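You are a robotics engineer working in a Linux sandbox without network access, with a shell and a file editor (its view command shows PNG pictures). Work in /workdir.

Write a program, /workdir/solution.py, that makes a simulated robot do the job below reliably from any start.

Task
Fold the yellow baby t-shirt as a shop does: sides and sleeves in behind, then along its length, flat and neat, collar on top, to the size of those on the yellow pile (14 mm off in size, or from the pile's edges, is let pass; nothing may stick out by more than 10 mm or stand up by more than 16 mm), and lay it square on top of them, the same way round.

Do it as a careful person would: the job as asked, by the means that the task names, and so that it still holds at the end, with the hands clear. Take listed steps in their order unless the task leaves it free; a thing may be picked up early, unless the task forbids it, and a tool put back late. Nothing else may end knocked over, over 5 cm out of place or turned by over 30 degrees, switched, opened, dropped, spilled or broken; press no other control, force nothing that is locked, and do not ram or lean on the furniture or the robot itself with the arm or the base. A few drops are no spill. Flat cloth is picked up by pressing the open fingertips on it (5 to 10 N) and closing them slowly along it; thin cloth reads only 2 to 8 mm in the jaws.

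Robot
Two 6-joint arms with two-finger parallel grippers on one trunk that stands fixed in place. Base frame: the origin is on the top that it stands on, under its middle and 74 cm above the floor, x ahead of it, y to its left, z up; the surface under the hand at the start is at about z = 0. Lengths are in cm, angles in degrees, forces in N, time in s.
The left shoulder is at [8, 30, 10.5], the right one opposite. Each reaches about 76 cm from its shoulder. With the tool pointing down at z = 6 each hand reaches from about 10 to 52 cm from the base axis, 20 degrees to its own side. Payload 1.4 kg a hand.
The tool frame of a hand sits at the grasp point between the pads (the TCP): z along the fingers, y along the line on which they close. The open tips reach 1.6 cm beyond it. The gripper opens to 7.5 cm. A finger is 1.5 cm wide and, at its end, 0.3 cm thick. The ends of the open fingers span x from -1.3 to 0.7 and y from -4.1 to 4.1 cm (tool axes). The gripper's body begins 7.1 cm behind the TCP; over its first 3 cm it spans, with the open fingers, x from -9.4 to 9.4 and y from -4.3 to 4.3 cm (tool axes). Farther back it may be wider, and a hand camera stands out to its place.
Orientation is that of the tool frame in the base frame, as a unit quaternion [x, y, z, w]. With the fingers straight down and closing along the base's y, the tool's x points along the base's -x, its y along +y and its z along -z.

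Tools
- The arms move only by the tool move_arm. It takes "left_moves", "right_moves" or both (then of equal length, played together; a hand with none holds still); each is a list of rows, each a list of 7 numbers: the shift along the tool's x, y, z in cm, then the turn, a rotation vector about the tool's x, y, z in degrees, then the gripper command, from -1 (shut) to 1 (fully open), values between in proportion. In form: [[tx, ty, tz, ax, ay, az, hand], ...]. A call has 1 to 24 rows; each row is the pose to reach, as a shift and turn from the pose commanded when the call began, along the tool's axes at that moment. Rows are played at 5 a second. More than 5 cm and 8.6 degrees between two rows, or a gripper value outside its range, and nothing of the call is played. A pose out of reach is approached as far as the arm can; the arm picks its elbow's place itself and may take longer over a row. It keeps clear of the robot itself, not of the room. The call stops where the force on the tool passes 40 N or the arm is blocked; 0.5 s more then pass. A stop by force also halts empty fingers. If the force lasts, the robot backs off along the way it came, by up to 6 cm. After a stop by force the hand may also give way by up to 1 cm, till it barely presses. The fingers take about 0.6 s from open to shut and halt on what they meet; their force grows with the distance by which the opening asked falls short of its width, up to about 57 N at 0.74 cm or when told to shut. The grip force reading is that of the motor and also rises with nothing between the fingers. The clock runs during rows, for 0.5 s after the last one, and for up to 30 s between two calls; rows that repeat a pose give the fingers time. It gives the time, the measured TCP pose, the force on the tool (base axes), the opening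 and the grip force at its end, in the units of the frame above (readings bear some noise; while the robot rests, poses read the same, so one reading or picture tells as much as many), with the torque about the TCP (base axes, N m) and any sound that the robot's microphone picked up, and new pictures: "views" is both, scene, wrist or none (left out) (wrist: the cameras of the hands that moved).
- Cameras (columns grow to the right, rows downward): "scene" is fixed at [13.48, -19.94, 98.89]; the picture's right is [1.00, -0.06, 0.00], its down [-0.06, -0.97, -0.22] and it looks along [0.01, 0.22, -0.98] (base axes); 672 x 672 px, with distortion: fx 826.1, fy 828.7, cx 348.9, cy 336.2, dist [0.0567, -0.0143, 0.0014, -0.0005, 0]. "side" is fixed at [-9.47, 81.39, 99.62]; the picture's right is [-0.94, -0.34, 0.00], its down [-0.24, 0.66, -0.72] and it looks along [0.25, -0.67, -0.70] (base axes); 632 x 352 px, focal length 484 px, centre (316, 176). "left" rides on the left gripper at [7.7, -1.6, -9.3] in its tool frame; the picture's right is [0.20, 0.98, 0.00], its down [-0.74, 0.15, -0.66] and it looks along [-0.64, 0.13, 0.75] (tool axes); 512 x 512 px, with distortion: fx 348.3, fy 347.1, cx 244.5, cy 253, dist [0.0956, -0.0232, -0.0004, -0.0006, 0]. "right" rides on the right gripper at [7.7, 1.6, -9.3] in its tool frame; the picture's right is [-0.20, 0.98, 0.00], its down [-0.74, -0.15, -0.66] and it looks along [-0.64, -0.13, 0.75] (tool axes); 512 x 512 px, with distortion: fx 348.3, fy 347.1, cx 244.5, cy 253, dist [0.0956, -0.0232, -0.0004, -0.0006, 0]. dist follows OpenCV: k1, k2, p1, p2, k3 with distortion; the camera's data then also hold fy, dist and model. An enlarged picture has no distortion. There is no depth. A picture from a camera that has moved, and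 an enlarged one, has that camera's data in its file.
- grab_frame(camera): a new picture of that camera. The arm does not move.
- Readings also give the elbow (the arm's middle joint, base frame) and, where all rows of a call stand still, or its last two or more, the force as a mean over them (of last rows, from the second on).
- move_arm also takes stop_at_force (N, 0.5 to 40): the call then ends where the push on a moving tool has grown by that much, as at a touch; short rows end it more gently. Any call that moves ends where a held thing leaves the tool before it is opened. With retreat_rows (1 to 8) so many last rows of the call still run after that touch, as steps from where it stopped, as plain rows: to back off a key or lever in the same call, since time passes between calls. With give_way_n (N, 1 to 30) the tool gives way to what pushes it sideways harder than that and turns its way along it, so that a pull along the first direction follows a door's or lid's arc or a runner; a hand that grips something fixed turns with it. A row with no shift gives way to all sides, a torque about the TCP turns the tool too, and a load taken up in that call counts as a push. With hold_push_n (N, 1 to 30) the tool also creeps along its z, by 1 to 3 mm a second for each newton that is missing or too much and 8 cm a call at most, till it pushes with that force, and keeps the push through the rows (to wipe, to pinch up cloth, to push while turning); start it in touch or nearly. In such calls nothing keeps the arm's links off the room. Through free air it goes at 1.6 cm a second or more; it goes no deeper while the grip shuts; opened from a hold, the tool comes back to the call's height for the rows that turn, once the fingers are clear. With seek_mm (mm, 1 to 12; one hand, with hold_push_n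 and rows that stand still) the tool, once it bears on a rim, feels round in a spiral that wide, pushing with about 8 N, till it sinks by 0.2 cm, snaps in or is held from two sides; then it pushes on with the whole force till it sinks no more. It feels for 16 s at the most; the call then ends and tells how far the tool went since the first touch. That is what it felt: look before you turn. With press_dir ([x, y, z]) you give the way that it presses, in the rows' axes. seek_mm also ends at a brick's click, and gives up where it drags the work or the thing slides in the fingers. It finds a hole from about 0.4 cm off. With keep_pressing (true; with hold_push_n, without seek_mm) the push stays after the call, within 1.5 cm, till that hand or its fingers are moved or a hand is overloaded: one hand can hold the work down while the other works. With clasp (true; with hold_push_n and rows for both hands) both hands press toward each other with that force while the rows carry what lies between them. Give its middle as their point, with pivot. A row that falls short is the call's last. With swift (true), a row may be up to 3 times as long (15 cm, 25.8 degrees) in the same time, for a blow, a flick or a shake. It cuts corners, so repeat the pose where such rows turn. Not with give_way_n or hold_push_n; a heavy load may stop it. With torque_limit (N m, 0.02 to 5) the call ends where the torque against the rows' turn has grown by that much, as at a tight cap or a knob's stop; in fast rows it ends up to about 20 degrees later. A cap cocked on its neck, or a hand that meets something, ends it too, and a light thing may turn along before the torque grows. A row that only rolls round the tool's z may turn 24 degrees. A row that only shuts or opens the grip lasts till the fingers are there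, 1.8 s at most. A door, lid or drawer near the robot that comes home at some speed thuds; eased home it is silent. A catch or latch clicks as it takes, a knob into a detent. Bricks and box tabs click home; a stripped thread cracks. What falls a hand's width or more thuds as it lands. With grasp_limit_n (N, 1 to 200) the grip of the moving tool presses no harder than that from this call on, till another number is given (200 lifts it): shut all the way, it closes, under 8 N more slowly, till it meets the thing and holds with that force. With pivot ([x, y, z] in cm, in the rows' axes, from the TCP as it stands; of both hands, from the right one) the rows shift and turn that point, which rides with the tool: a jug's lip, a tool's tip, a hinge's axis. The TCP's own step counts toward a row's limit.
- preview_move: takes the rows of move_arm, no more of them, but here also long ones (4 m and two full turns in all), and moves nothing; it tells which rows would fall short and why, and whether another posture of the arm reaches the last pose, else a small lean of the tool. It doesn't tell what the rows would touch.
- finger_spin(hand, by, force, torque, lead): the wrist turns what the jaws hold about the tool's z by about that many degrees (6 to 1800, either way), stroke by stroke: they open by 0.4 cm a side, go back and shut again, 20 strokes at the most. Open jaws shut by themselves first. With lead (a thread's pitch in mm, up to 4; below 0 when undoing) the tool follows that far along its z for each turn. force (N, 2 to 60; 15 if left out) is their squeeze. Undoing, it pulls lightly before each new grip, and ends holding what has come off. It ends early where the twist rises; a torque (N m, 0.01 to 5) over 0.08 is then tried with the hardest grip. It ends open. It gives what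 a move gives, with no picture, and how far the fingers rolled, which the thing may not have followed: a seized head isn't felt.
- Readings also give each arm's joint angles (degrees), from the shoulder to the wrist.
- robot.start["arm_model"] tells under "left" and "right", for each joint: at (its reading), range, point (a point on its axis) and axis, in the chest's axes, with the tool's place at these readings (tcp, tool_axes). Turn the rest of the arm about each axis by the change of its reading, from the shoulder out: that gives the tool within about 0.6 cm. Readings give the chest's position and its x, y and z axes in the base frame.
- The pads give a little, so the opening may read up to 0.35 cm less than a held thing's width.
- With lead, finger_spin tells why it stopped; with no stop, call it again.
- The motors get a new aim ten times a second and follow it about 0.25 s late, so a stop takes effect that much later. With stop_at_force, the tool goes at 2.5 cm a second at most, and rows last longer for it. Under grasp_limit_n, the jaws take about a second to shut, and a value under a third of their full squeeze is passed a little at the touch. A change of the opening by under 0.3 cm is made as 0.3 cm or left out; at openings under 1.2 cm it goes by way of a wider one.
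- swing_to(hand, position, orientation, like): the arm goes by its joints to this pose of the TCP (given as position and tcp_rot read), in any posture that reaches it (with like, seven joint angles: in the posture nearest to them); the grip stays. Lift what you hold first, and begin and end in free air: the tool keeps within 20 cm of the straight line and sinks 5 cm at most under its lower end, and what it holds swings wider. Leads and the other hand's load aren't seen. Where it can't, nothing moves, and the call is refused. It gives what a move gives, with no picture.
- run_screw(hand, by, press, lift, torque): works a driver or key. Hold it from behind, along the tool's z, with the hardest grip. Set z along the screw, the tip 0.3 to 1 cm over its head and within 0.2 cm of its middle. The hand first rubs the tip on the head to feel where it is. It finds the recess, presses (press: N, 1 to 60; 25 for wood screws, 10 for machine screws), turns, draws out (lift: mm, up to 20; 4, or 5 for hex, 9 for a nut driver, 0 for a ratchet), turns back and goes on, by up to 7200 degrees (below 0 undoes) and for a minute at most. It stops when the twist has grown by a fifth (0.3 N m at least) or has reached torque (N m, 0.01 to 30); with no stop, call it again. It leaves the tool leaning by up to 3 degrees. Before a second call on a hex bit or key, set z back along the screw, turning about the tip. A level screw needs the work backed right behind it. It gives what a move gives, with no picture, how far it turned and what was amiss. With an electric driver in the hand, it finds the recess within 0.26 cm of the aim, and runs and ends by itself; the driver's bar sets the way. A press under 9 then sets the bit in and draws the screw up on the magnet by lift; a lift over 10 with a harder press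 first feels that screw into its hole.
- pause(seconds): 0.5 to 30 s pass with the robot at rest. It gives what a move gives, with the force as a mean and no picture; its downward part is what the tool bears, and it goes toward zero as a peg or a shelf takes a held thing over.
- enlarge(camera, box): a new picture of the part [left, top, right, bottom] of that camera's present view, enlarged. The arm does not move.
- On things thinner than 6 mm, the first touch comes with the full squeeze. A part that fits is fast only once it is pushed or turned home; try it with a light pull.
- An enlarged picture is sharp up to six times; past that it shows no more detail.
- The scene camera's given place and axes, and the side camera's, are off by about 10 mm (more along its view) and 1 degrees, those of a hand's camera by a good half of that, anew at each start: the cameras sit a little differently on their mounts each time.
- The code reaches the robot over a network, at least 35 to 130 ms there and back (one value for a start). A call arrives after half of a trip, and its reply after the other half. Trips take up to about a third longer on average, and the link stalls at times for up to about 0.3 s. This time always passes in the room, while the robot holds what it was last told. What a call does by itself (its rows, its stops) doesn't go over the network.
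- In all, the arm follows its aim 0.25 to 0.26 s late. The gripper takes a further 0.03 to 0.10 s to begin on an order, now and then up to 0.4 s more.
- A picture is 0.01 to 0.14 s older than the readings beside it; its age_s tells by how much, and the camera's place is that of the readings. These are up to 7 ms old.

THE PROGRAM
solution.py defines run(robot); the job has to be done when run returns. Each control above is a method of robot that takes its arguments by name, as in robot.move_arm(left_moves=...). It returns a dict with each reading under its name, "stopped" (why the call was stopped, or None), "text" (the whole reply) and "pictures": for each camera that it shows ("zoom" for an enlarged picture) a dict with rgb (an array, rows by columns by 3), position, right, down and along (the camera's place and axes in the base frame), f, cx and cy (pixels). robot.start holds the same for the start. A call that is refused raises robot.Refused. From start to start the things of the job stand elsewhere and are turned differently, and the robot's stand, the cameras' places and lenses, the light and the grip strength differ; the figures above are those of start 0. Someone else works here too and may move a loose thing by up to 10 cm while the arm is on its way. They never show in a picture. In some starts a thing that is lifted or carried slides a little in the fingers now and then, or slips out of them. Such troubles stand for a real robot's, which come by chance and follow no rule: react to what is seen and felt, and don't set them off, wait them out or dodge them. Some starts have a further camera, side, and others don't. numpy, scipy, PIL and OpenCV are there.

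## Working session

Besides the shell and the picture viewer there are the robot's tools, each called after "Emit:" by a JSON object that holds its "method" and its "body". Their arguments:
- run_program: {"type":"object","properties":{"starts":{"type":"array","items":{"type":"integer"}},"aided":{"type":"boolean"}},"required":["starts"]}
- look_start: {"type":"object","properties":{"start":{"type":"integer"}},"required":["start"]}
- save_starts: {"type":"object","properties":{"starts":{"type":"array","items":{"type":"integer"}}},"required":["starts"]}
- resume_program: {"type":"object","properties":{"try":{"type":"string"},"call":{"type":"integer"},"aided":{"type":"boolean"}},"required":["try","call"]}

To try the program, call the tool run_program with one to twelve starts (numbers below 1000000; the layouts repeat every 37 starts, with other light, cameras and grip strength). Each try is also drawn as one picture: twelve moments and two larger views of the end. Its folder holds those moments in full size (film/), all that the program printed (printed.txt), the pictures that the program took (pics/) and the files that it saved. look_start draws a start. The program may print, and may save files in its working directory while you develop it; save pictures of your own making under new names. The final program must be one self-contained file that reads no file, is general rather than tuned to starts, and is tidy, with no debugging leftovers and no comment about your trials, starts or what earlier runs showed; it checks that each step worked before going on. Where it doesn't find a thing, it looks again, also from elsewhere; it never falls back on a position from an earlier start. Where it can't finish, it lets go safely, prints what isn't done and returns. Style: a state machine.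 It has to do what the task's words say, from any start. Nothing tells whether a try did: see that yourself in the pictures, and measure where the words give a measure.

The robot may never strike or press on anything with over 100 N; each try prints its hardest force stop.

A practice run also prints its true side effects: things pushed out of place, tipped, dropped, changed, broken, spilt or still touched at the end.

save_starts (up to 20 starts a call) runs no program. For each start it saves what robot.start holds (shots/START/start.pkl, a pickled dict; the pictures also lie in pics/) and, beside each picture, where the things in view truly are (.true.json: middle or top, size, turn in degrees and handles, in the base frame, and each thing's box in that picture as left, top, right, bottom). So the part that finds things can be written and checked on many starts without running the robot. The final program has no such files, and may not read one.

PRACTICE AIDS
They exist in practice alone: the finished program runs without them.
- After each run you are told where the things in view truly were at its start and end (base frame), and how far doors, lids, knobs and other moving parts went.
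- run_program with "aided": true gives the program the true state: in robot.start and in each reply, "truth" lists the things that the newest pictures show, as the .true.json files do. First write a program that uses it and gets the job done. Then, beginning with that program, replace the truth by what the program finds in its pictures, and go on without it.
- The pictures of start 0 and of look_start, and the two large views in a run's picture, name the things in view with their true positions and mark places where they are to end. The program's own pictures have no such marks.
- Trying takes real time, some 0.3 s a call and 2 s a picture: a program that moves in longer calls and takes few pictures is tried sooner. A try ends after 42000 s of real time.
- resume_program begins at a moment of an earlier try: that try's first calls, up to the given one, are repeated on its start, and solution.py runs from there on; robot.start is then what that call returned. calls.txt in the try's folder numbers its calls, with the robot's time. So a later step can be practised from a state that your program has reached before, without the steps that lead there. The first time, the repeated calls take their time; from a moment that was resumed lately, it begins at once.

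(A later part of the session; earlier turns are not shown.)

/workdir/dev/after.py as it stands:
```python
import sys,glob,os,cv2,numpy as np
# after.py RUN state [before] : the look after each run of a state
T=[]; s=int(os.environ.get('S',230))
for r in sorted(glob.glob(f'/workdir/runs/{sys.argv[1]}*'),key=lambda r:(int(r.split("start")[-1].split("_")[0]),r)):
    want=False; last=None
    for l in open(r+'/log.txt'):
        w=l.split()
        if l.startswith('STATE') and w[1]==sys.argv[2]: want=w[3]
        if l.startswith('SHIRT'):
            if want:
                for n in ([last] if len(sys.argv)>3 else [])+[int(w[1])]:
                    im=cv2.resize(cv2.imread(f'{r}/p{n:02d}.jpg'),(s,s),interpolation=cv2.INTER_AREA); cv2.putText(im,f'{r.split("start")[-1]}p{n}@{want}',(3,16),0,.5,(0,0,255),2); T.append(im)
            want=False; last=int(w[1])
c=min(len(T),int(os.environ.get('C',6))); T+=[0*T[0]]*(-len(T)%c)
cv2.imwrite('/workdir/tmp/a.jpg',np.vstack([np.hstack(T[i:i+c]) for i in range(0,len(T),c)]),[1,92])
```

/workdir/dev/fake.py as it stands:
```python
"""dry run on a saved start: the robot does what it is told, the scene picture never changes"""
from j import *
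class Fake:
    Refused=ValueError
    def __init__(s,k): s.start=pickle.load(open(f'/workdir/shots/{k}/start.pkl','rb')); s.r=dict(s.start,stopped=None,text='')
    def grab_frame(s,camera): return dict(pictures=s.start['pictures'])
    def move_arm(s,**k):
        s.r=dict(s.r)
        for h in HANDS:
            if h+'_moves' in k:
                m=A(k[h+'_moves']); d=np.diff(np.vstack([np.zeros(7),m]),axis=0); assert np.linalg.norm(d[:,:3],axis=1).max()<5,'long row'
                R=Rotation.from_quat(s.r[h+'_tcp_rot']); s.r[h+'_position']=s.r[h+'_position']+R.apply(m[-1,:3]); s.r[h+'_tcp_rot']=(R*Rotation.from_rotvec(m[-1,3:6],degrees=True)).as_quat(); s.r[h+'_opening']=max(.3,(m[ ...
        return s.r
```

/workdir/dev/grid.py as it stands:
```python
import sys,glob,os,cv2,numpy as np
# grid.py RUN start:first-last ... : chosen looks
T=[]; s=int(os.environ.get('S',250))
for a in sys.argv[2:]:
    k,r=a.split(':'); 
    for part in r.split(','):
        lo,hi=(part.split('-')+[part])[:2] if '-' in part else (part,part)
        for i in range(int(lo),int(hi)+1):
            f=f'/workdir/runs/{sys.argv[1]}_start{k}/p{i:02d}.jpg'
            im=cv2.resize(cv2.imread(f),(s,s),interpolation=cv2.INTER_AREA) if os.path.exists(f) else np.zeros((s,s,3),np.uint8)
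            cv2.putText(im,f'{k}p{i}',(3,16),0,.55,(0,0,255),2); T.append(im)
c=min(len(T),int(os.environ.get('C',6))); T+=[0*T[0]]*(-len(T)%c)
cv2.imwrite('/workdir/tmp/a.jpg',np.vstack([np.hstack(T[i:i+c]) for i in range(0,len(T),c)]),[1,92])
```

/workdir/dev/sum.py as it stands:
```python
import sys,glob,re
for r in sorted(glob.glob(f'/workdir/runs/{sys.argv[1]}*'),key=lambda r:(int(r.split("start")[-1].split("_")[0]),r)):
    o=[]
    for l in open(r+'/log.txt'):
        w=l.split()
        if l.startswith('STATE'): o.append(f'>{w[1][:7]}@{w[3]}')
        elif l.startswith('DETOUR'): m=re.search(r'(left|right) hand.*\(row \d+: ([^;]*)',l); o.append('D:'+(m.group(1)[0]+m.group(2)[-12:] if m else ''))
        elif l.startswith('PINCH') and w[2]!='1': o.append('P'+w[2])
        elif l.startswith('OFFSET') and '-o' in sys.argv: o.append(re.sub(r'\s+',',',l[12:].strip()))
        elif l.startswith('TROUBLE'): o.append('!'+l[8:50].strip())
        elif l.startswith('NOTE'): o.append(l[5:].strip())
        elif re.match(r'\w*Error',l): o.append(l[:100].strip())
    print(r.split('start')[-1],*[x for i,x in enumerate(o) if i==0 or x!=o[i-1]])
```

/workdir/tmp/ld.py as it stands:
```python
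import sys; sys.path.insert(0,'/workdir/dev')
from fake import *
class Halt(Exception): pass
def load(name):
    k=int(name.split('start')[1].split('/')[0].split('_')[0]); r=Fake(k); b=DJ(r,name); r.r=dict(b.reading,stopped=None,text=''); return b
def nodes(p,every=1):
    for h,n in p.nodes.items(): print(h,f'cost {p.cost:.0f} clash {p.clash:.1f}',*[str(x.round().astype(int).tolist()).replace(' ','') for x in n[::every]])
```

```bash
cd /workdir; cat dev/h.py | head -80; python3 dev/sum.py 113; echo $PYTHONPATH
```

```text
"""dev harness round src/motion.py"""
import sys,os,time,pickle; sys.path[:0]=['/workdir/src','/workdir/dev']
from motion import *
from lib import project,topview,rigid2
from tv import grid
A=np.array
REF=[[21.0, 5.8, 0.2], [18.4, 2.6, 0.2], [28.9, -4.2, 0.2], [13.4, -1.0, 1.2],[16.7, 9.4, 0.3]]
def startno(): return int(os.getcwd().split('start')[-1].split('_')[0]) if 'start' in os.getcwd() else 0
def variant():
    import fcntl
    with open('/workdir/tmp/queue','r+') as f:
        fcntl.flock(f,fcntl.LOCK_EX); L=f.read().split('\n'); f.seek(0); f.truncate(); f.write('\n'.join(L[1:]))
    print('variant',L[0]); return eval('dict('+L[0]+')')
class Proxy:
    def __init__(s,robot): s._r=robot; s.start=robot.start; s.Refused=robot.Refused; s.calls=0; s.truth=robot.start.get('truth')
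    def __getattr__(s,n):
        def f(**k):
            r=getattr(s._r,n)(**k); s.calls+=1
            if r.get('truth'): s.truth=r['truth']
            return r
        return f
class Dev(Motion):
    def __init__(s,robot,state=None):
        s.f=open('log.txt','w',buffering=1); s.t0=time.time(); s.mem={}; s.start=startno(); s.tag=''
        if not state: return super().__init__(Proxy(robot))
        s.robot=Proxy(robot); d=pickle.load(open('/workdir/runs/'+state+'.pkl','rb')); s.robot.calls,s.robot.truth=d.pop('calls'),d.pop('truth'); s.__dict__.update(d); s.pile_top=6
        if not isinstance(s.pile,Frame): s.pile=Frame(s.mem['pile'][:2],s.mem['pyaw']+90)
    def log(s,*a): print(*a,file=s.f)
    def save(s,name):
        s.log('SAVE',name,s.robot.calls); pickle.dump(dict({k:getattr(s,k) for k in('arm','aim','grip','reading','mem','pile')},calls=s.robot.calls,truth=s.robot.truth),open(name+'.pkl','wb'))
    def things(s): t=s.robot.truth; return t['things'] if isinstance(t,dict) else t
    def shirt(s): return next((x for x in s.things() if x['name'].startswith('yellow baby')),None)
    def plan(s,paths):
        t=time.process_time(); p=super().plan(paths); s.log(f'  plan cost={p.cost:.1f} clash={p.clash:.1f} cpu={time.process_time()-t:.1f}'); return p
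    def send(s,nodes,**k):
        try: super().send(nodes,**k)
        except Trouble as e: s.log('TROUBLE',e,[l for l in s.reading['text'].split('\n') if 'reach' in l]); raise
        finally:
            s.log(f"{s.tag} #{s.robot.calls} t={s.reading['time_s']} w={time.time()-s.t0:.0f}",*[f"| {h[0]} {s.tip(h).round(1)} d={(s.tip(h)-s.aim[h][:3]).round(1)} {s.aim[h][3:].round()} o={s.opening(h)}" for h in nodes])
    def cam(s,c):
        if c not in s.mem: s.mem[c]={k:v for k,v in s.robot.grab_frame(camera=c)['pictures'][c].items() if k!='rgb'}
        return s.mem[c]
    def zoom(s,name,c,half=24,z=0):
        cam=s.cam('scene'); u=project(cam,A([[c[0]+i*half,c[1]+j*half,z] for i in(-1,1) for j in(-1,1)])); m=project(cam,at(c,z))[0]; r=min(335,np.linalg.norm(u[0]-u[1])*.58)
        m=np.clip(m,r,672-r); p=s.robot.enlarge(camera='scene',box=[int(v) for v in(*(m-r),*(m+r))])['pictures']['zoom']
        x,y,res=(c[0]-half,c[0]+half),(c[1]-half,c[1]+half),300/half
        cv2.imwrite(name+'.jpg',grid(topview(p,z,x,y,res),x,y,res)[...,::-1])
        x=s.shirt() if s.robot.truth else None
        if x: s.log('   truth',name,*[f'{k}={x[k]}'.replace(' ','') for k in('centre','top_z','own_corners','neck','lies_open','corners') if k in x])
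    def sideview(s,name,c,half=15):
        cam=s.cam('side'); m=project(cam,A(c,float))[0]; r=min(170,half*cam['f']/distance(c,cam['position'])); m=np.clip(m,r,[632-r,352-r])
        cv2.imwrite(name+'.jpg',cv2.resize(s.robot.enlarge(camera='side',box=[int(v) for v in(*(m-r),*(m+r))])['pictures']['zoom']['rgb'],(600,600))[...,::-1])
    def approach(s,tracks,z=-.8,lean=None):
        """tracks: hand -> [(point,jaws), stops...]"""
        paths={}
        for h,t in tracks.items():
            p,j=t[0]
            l=lean[h] if lean else (0,0); paths[h]=[Stop(at(p,9),j,FREE,l),Stop(at(p,max(z,0)+3.3),j,TOUCH,l),Stop(at(p,z),j,TOUCH,l,speed=9)]+list(t[1:])
        return s.plan(paths)
    def pinch(s,plan,op=4,over=1):
        hands=list(plan.nodes); s.tag='down'; s.play(plan,2,opening=op); todo=hands
        for k in range(3):
            s.tag='close'; s.shift({h:[0,0,-.03*(over>1)*over] for h in todo},rows=over,opening=0,over=over)
            s.log('PINCH',k,over,*[(h,s.opening(h)) for h in todo])
            todo=[h for h in todo if s.opening(h)<.1]
            if not todo: return
            s.tag='retry'; s.shift({h:[0,0,2.5] for h in todo},rows=2); s.shift({h:[0,0,0] for h in todo},opening=op+1); s.shift({h:[0,0,-2.8] for h in todo},rows=3)
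        raise Trouble('pinch')
    def release(s,op=3,hands=HANDS):
        s.tag='open'; s.shift({h:[0,0,0] for h in hands},opening=op)
    def park(s,hands=HANDS,up=7):
        s.tag='park'; s.go({h:[Stop(s.aim[h][:3]+[0,0,up],s.aim[h][3]+90,HOLD),Stop([27,SIDE[h]*42,14],None)] for h in hands})
17 >learn_a@0 cal l [ 0.3  0.   0.3 -1.3  0.2 -0.3 -0.1  0.1 -0.1] 12 12 cal r [ 0.5  0.   0.4  2.5  0.2 -0.2 -0.   0.  -0. ] 12 12 >survey@52 >survey@58 >look_ov@60 >spread@61 >look_ov@63 >spread@65 >look_ov@73 rect 1.0 [0.5 0.6] >turn_ov@76 >look_ov@85 flat 0.6 [19.3 16.5] 858 rect 0.71 [ 2.6 -0.2] >spread@88 >look_ov@96 rect 1.0 [0.2 0.1] >turn_ov@98 >look_ov@107 flat 1.0 [16.9 17.9] 869 rect 0.74 [0.3 4.3] >spread@109 >look_ov@117 flat 0.0 [20.  20.5] 712 rect 0.7 [1.4 3.3] >spread@119 >look_ov@127 flat 0.0 [20.1 21.1] 755 rect 0.67 [1.6 3.2] >spread@129 >look_ov@137 flat 0.0 [20.2 20.7] 720 rect 0.71 [1.2 3.6] >spread@139 >look_ov@147 flat 0.0 [20.1 20.4] 757 rect 0.7 [0.9 4.2] >spread@149 >look_ov@157 flat 0.0 [20.2 20.8] 736 rect 0.72 [1.1 3.8] >spread@159 >look_ov@167 flat 0.0 [20.3 20.4] 716 rect 0.71 [1.1 3.7] >spread@169 >look_ov@177 flat 0.0 [20.2 20.9] 719 rect 0.6 [3.8 0.1] >spread@179 >look_ov@187 flat 0.0 [20.2 20. ] 712 rect 0.72 [1.2 3.5] >spread@189 >look_ov@197 rect 0.93 [ 0. 18.] >spread@199 >look_ov@207 flat 0.0 [ 1.6 24.6] 714 rect 0.95 [24.5  0.1] >spread@209 >look_ov@217 flat 0.0 [ 1.1 25.1] 711 rect 0.72 [1.3 3.5]
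20 >learn_a@0 cal l [ 0.3  0.1 -0.1  0.5  0.9 -0.5 -0.  -0.1 -0. ] 11 12 cal r [ 0.2  0.  -0.   0.2  0.7 -0.9 -0.  -0.  -0. ] 12 12 >survey@52 >survey@58 >look_ov@60 >spread@61 >look_ov@63 >spread@65 >look_ov@73 rect 0.99 [0.1 0.4] >turn_ov@75 >look_ov@84 flat 0.9 [16.7 20.2] 896 rect 0.68 [0.4 2.2] >spread@86 >look_ov@94 rect 1.0 [0.2 0.2] >turn_ov@96 >look_ov@106 flat 0.8 [17.8 17.5] 860 rect 0.78 [0.7 3.1] >spread@108 >look_ov@116 rect 1.0 [-0.   0.8] >turn_ov@118 >look_ov@127 flat 0.6 [16.6 18.3] 844 rect 0.71 [0.1 2.3] >spread@129 >look_ov@137 rect 1.0 [0.2 0.2] >turn_ov@139 >look_ov@148 flat 1.0 [18.9 20.2] 918 >fold_si@150 >check_s@157 l [7.4 7.8 7.7 7.7 7.6] >fold_si@159 >check_s@166 l [7.5 7.8 7.8 8.  7.9] r [7.6 7.7 7.7 8.  8. ] >press_s@168 >fold_le@172 P2 >press@184 K [17.7 17.3] 0 >turn_pa@190 K [18.4 17.8] 2 >turn_pa@194 K [18.5 18. ] 91 >turn_pa@198 K [18.2 18.1] 178 >fetch_p@200 >fetch_p@205 >fetch_p@210 >stack@211 K [18.2 18. ] 178 V [ 0.7 -0.5] -1.7 P2
23 >learn_a@0 cal l [ 0.7  0.1  0.3  2.4  0.9  0.  -0.1  0.1 -0. ] 12 12 cal r [ 0.3 -0.1  0.1 -2.5 -0.2 -0.1 -0.1  0.1 -0. ] 11 12 >survey@52 >look_ov@55 >spread@56 >look_ov@58 >spread@60 >look_ov@68 rect 0.99 [-0.2  1.1] >turn_ov@70 >look_ov@79 flat 0.8 [18.4 20.1] 906 >fold_si@81 >check_s@88 l [6.5 6.9 8.  8.5 8.4] >fold_si@90 >check_s@97 l [6.7 6.9 7.8 8.2 8.2] r [6.8 7.  7.1 7.6 7.6] >press_s@99 >fold_le@103 P2 >press@115 K [15.8 17.6] -4 >turn_pa@121 K [16.8 17.7] -4 >turn_pa@125 K [16.8 17.6] 0 >fetch_p@127 >fetch_p@132 >stack@133 K [16.8 17.7] -5 V [0.3 0.1] 4.6 P2 >smooth@146 laid top 10.7 mid [ 0.1 -0.9] neck [-0.6  7.1] corners [(-6.8, -7.9, 7.7), (-7.2, 5.8, 6.8), (6.3, 8.4, 6.6), (8.3, -6.6, 7.1)] pile [ 1.75289925e+01 -5.24730576e-03] 173.8808332114533 >square_@165 square top 9.2 mid [-0.2 -0.7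] neck [-0.3  7.8] corners [(-6.8, -8.5, 7.3), (-7.8, 6.7, 7.3), (6.6, 9.0, 5.8), (8.3, -6.8, 6.8)] pile [ 1.75289925e+01 -5.24730576e-03] 173.8808332114533 Q [-9.6 -8.5] [8.3 9.3] >put_bac@168 >put_bac@177 !the pile is not found >put_bac@196
26 >learn_a@0 cal l [ 0.3 -0.1  0.   3.8 -1.1 -0.8 -0.   0.1 -0. ] 7 8 cal r [ 0.1  0.1 -0.7 -3.4  0.8 -1.1  0.   0.2 -0. ] 11 11 >survey@48 >survey@53 >look_ov@55 >spread@56 >look_ov@58 >spread@60 >look_ov@68 rect 1.0 [0.6 0.5] >turn_ov@71 >look_ov@81 flat 0.6 [19.1 17.6] 884 rect 0.74 [ 3.5 -0.1] >spread@84 >look_ov@92 rect 1.0 [0.5 0.3] >turn_ov@95 >look_ov@105 flat 0.3 [17.5 18.7] 924 rect 0.72 [4.2 0.1] >spread@108 >look_ov@116 rect 1.0 [0.1 0.2] >turn_ov@119 >look_ov@129 >spread@132 >look_ov@134 >spread@137 D:rhe other arm >look_ov@147 rect 0.65 [5.1 0.9] >spread@151 >look_ov@153 rect 0.88 [-0.   0.7] >spread@155 >look_ov@163 rect 0.66 [4.5 0.3] >spread@165 >look_ov@173 rect 0.65 [4.5 0.2] >spread@176 >look_ov@184 rect 0.63 [3.5 0.2] >spread@187 >look_ov@196 >spread@198 >look_ov@207 >spread@209 >look_ov@217
27 >learn_a@0 cal l [-0.1  0.1 -0.3 -2.4 -0.3 -1.3 -0.  -0.1 -0. ] 11 12 cal r [ 0.   0.1  0.1  0.8 -1.  -0.5 -0.   0.  -0. ] 12 12 >survey@52 >survey@57 >look_ov@59 >spread@60 >look_ov@62 >spread@64 >look_ov@72 rect 0.84 [2.2 2. ] >spread@74 >look_ov@82 rect 0.94 [2.  0.5] >spread@84 >look_ov@92 rect 1.0 [0.1 0.1] >turn_ov@94 >look_ov@103 flat 1.0 [18.4 19.8] 916 >fold_si@105 >check_s@112 l [8.5 8.1 8.2 8.6 8.3] >fold_si@114 >check_s@121 l [13.6 13.7 14.4 14.7 14.4] r [0.2 0.  0.  0.1 0.2] >press_s@123 >fold_le@127 P2 D:lhe shoulder) !a pose is out of reach >fold_le@141 !no clear path for the arms >fold_le@145 P2 D:lhe shoulder) !a pose is out of reach
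28 >learn_a@0 cal l [ 0.   0.   0.2  3.2 -0.3 -0.2 -0.1 -0.  -0. ] 11 12 cal r [-0.  -0.   0.  -0.3 -1.  -0.4 -0.1  0.1 -0.1] 11 12 >survey@52 >survey@57 >look_ov@59 >spread@60 >look_ov@62 >spread@64 >look_ov@72 rect 0.84 [2.1 1.3] >spread@74 >look_ov@82 rect 1.0 [0.8 0.5] >turn_ov@84 >look_ov@93 flat 1.0 [19.5 19.1] 895 >fold_si@95 >check_s@102 r [8.1 8.  8.3 8.8 8.8] >fold_si@104 >check_s@111 r [7.3 7.3 7.7 8.3 8.3] l [7.  7.5 7.5 7.9 7.9] >press_s@113 >fold_le@117 P2 D:lhe shoulder) !a pose is out of reach >fold_le@131 !no clear path for the arms >fold_le@135 !no clear path for the arms
31 >learn_a@0 cal l [ 0.3 -0.1 -0.2  1.8  0.5 -1.5 -0.1 -0.1 -0.1] 9 12 cal r [ 0.9  0.   0.6  5.2 -0.2 -1.6 -0.2  0.1 -0.1] 9 12 >survey@52 >survey@60 >look_ov@65 >spread@66 >look_ov@68 >spread@70 >look_ov@78 rect 0.97 [0.6 1.6] >spread@81 >look_ov@89 rect 0.97 [1.5 0.3] >spread@92 >look_ov@100 rect 1.0 [0.3 0.1] >turn_ov@102 >look_ov@111 flat 1.0 [19.2 19.8] 912 >fold_si@113 >check_s@120 l [11.   9.5  8.3  8.7  9.2] >fold_si@122 >check_s@129 l [9.4 8.  7.4 8.1 8.7] r [7.7 7.6 7.7 7.6 7.8] >press_s@131 >fold_le@135 !no clear path for the arms >fold_le@138 !no clear path for the arms >fold_le@140 !no clear path for the arms
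33 >learn_a@0 cal l [ 0.1 -0.3 -0.1  4.5  0.8  0.3  0.1 -0.1  0.1] 12 12 cal r [-0.8 -0.2 -0.  -3.3 -0.  -1.4  0.   0.   0. ] 10 12 >survey@52 >survey@57 >look_ov@59 >spread@60 >look_ov@62 >spread@64 >look_ov@72 rect 0.99 [0.1 0.9] >turn_ov@75 >look_ov@85 flat 0.9 [20.4 20.5] 962 >fold_si@88 >check_s@95 l [7.5 7.7 7.8 8.1 8.2] >fold_si@97 >check_s@104 r [7.8 7.4 7.3 7.7 7.9] l [7.4 7.6 7.5 7.6 7.7] >press_s@106 >fold_le@110 P2 >press@122 K [17.6 17.5] -2 >turn_pa@128 K [18.3 18. ] -2 >turn_pa@132 K [18.4 17.9] -92 >turn_pa@136 K [18.3 18.1] -184 >fetch_p@138 >fetch_p@143 !stopped in row 24 (left hand): the force o >fetch_p@146 >fetch_p@153 >fetch_p@159 >fetch_p@165 >stack@166 K [18.6 18. ] -180 V [ 0.5 -0.2] -5.1 P2 >smooth@179 laid top 12.6 mid [-0.  -0.8] neck [-2.2  5. ] corners [(6.8, -7.6, 7.9), (-8.1, -6.4, 6.9), (-7.4, 7.9, 6.3), (8.4, 7.2, 6.8)] pile [37.62930979 -0.30611156] -0.7089465125263202 >square_@197 square top 9.1 mid [-0.  -0.6] neck [-1.6  6.5] corners [(6.7, -7.9, 7.5), (-8.0, -6.8, 7.2), (-7.6, 8.6, 6.5), (8.7, 7.9, 6.1)] pile [37.62930979 -0.30611156] -0.7089465125263202 Q [-9.1 -7.9] [8.7 9. ] >put_bac@200 >put_bac@204 >put_bac@208
```

View /workdir/start0/pics/000_scene.png

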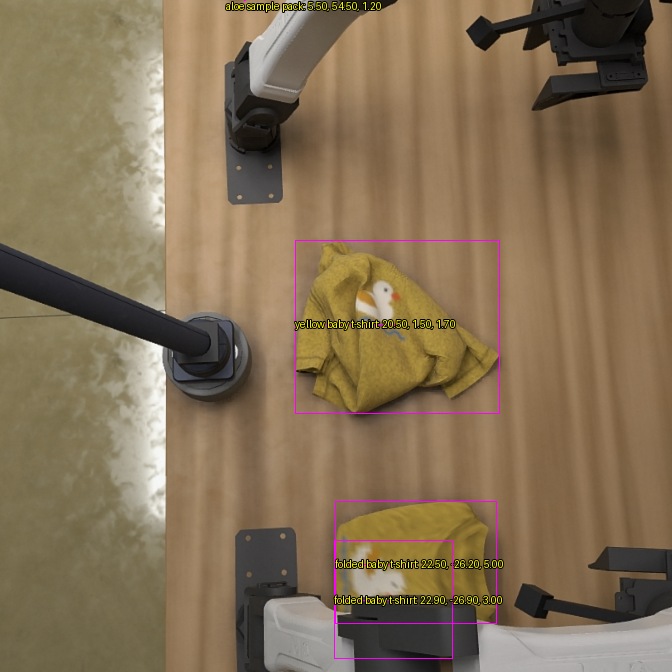

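```bash
cd /workdir && S=300 C=5 python3 dev/after.py 113 turn_over
```

```text
(no output)
```

View /workdir/tmp/a.jpg

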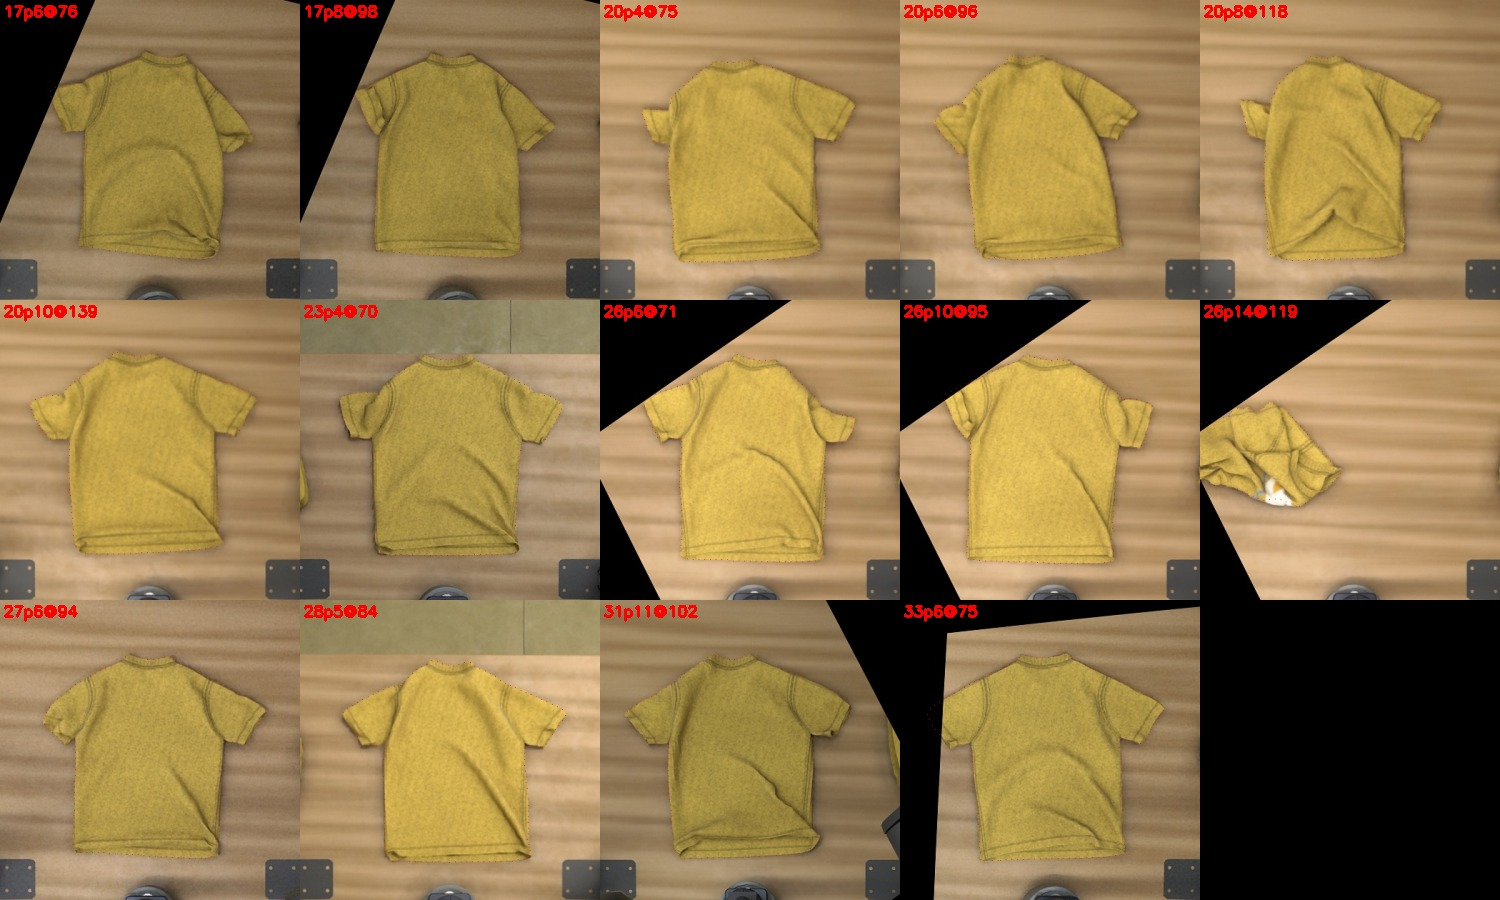

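```bash
cd /workdir && cat tmp/c16.py; cat tmp/t7.py; S=250 C=6 python3 dev/grid.py 113 17:9-14 26:14-25
```

```text
from ld import *
import glob,itertools
if not os.path.exists('/workdir/tmp/cuffs2.pkl'):
    D=[]
    for f in sorted(glob.glob('/workdir/runs/*/spread_*.pkl')):
        try: d=pickle.load(open(f,'rb'))
        except Exception: continue
        t=d.get('truth'); t=[] if not t else t['things'] if isinstance(t,dict) else t; x=[x for x in t if x['name'].startswith('yellow baby')]
        if not x or d.get('shape') is None: continue
        sh=d['shape']; D.append((f[14:-4],A(x[0]['own_corners'])[:,:2],sh.cuffs(),sh.print_frame() or Frame(sh.centre,180),sh.outline,sh.area))
    pickle.dump(D,open('/workdir/tmp/cuffs2.pkl','wb'))
D=pickle.load(open('/workdir/tmp/cuffs2.pkl','rb')); print(len(D))
def old(C,F,O):
    return [max(C,key=lambda c:(c[0]+.1)*np.exp((s*F.local(c[1])[0]-(s*F.local(O)[:,0]).max())/4)) for s in(1,-1)]
def new(b0,tau):
    return lambda C,F,O:max(itertools.combinations(C,2),key=lambda p:(p[0][0]+b0)*(p[1][0]+b0)*np.exp(distance(p[0][1],p[1][1])/tau))
def ok(p,T):
    d=A([[distance(c[1],t) for t in T[2:]] for c in p]); return min(max(d[0,0],d[1,1]),max(d[0,1],d[1,0]))<5
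for n,f in [('old',old)]+[((b0,tau),new(b0,tau)) for b0 in(.1,.3,.6) for tau in(2,4,8)]:
    R=[(d[0],ok(f(d[2],d[3],d[4]),d[1]),d[5]<400) for d in D]; print(n,sum(r[1] for r in R if r[2]),sum(r[2] for r in R),sum(r[1] for r in R if not r[2]),sum(not r[2] for r in R))
for d in D:
    if not ok(new(.1,4)(d[2],d[3],d[4]),d[1]) or not ok(old(*d[2:5]),d[1]):
        C=sorted(d[2],key=lambda c:-c[0]); kind=lambda c:'hhcc'[int(np.argmin(np.linalg.norm(d[1]-c[1],axis=1)))] if np.linalg.norm(d[1]-c[1],axis=1).min()<5 else '-'
        print(d[0].replace('_start',' ').replace('/spread_','@'),round(d[5]),'old',''.join(map(kind,old(*d[2:5]))),'new',''.join(map(kind,new(.1,4)(*d[2:5]))),*[kind(c)+'%.1f'%c[0] for c in C[:6]])
import sys; sys.path.insert(0,'/workdir/dev')
from fake import *
def synth(pat,F,h=.4):
    m=Map([View(pickle.load(open('/workdir/shots/0/start.pkl','rb'))['pictures']['scene'])],h); m.labels[:]=TABLE; m.rgb[:]=(150,120,20)
    n=len(pat.points)//2; P=np.vstack([pat.points[:n],pat.points[n:][::-1]]); mask=np.zeros(GRID.shape[:2],np.uint8); cv2.fillPoly(mask,[cells(F.point(*P.T)).T[:,::-1].astype(np.int32)],1); return Shape(mask>0,m)
def last(n=1): return [l.strip()[5:40] for l in open('log.txt') if 'plan' in l][-n:]
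def show(b,ix): return [[b.last.nodes[h][b.last.marks[i]][3:].round().astype(int).tolist() for i in ix] for h in b.last.nodes]
def T(name,f,ix=None):
    try: f(); print(name,last(),show(b,ix) if ix else '')
    except Trouble as e: print(name,e,last())
    b.park()
RECT=Pattern(('a',(0,-8.7),(8.1,-8.7)),('b',(8.1,-8.7),(8.1,8.7)),('c',(8.1,8.7),(0,8.7)))
b=DJ(Fake(28)); b.pile=b.home=Frame((26,33),170); b.edge=45; b.confirm=lambda s:None; b.offset=lambda h,s:0; b.find_pile=lambda **k:0
if __name__=='__main__':
  for x,y in((8,-3),(10,3)):
    F=b.place=Frame((x,y),0); b.park(); b.find_shirt=lambda *a:synth(FLAT,F); T('side',lambda:b.look_over()()); T('respread',b.spread,(1,))
    b.frame=Frame((45,y),180); b.shape=synth(FLAT,b.frame); T('turn',b.turn_over,(1,-3))
    b.frame=F; b.find_shirt=lambda *a:synth(STRIP,F); T('pats',b.press_sides); T('length',b.fold_length,(1,2,5,-3))
  for s,base in((1,180),(-1,0)):
    for a in(-38,0,38):
      b.pile=Frame(STATION*[1,s],base+a); K=b.frame=Frame(BESIDE_PILE*[1,s],base); b.find_shirt=lambda *a:synth(RECT,K); b.pile_top=6; T(f'stack{s,a}',b.stack,(1,-3))
  for p in((16,50),(19,54),(34,40),(22,-32)):
      b.pile=Frame(p,180); T(f'fetch{p}',lambda:b.move_pile(STATION*[1,np.sign(p[1])]),(2,-2))
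```

View /workdir/tmp/a.jpg

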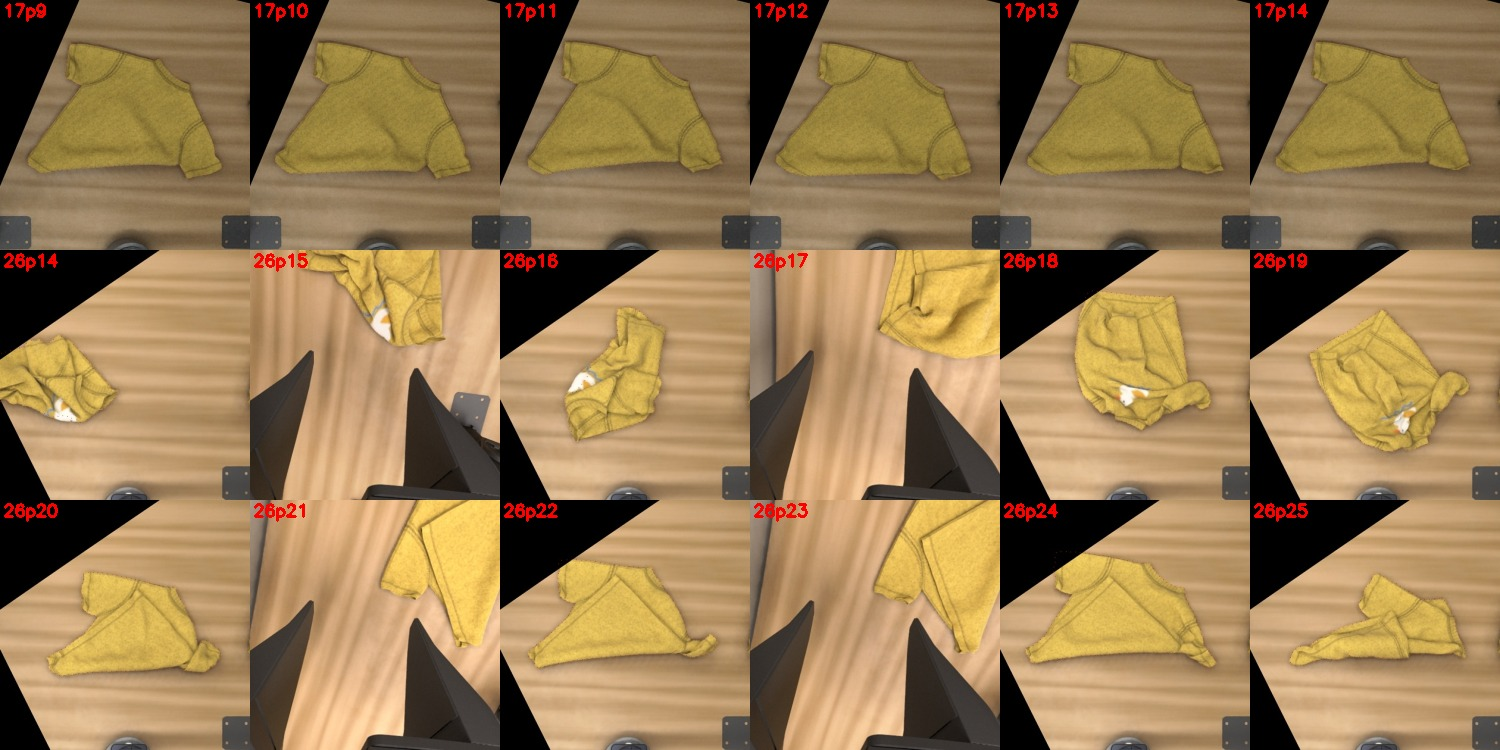

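```bash
cd /workdir && python3 - <<'E'
import sys; sys.path.insert(0,'dev')
from j import *
for n in('113_start23/put_back_168','113_start23/stack_133'):
    d=pickle.load(open(f'runs/{n}.pkl','rb')); t=d['truth']; t=t['things'] if isinstance(t,dict) else t
    for x in t: print(x)
E
ls runs/113_start23 | head -60; S=420 C=4 python3 dev/grid.py 113 23:9-16
```

```text
{'name': 'yellow baby t-shirt', 'centre': [18.2, 0.1, 7.1], 'corners': [[26.7, 5.9, 7.3], [11.7, 8.5, 7.3], [7.9, -5.6, 5.8], [23.4, -9.0, 6.8]], 'top_z': 9.2, 'own_corners': [[9.4, -2.4, 6.6], [14.9, 6.2, 7.0], [14.8, 0.5, 7.7], [16.3, 3.8, 6.6]], 'lies_open': 0.29, 'neck': [9.8, 1.1, 6.6]}
{'name': 'folded baby t-shirt', 'centre': [17.7, -0.5, 5.0], 'size': [16.3, 17.8, 2.0], 'yaw': 84.0, 'tilt': 0, 'foot_top_z': [4.0, 6.0]}
{'name': 'folded baby t-shirt', 'centre': [17.6, 0.7, 3.0], 'size': [16.3, 17.8, 2.0], 'yaw': 85.0, 'tilt': 0, 'foot_top_z': [1.8, 4.2]}
{'name': 'folded baby t-shirt', 'centre': [17.1, 0.4, 1.0], 'size': [16.3, 17.8, 2.0], 'yaw': 83.0, 'tilt': 0, 'foot_top_z': [-0.2, 2.2]}
{'name': 'yellow baby t-shirt', 'centre': [36.1, -4.8, 1.1], 'corners': [[44.9, -12.1, 1.7], [43.4, 2.5, 1.8], [28.7, 2.7, 1.1], [29.1, -12.4, 0.6]], 'top_z': 3.5, 'own_corners': [[44.2, -9.2, 1.6], [40.4, -0.1, 1.4], [41.4, -4.4, 0.7], [39.2, -1.3, 2.2]], 'lies_open': 0.3, 'neck': [45.3, -5.2, 0.3]}
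calls.txt
check_sides_88.pkl
check_sides_97.pkl
end_197.pkl
fetch_pile_127.pkl
fetch_pile_132.pkl
film
film.png
fold_length_103.pkl
fold_side_81.pkl
fold_side_90.pkl
learn_arms_0.pkl
log.txt
look_over_55.pkl
look_over_58.pkl
look_over_68.pkl
look_over_79.pkl
p01.jpg
p02.jpg
p03.jpg
p04.jpg
p05.jpg
p06.jpg
p07.jpg
p08.jpg
p09.jpg
p10.jpg
p11.jpg
p12.jpg
p13.jpg
p14.jpg
p15.jpg
p16.jpg
p17.jpg
p18.jpg
p19.jpg
p20.jpg
p21.jpg
p22.jpg
p23.jpg
p24.jpg
p25.jpg
p26.jpg
p27.jpg
p28.jpg
p29.jpg
p30.jpg
p31.jpg
p32.jpg
p33.jpg
pics
press_115.pkl
press_sides_99.pkl
printed.txt
put_back_168.pkl
put_back_177.pkl
put_back_196.pkl
smooth_146.pkl
solution.py
spread_56.pkl
```

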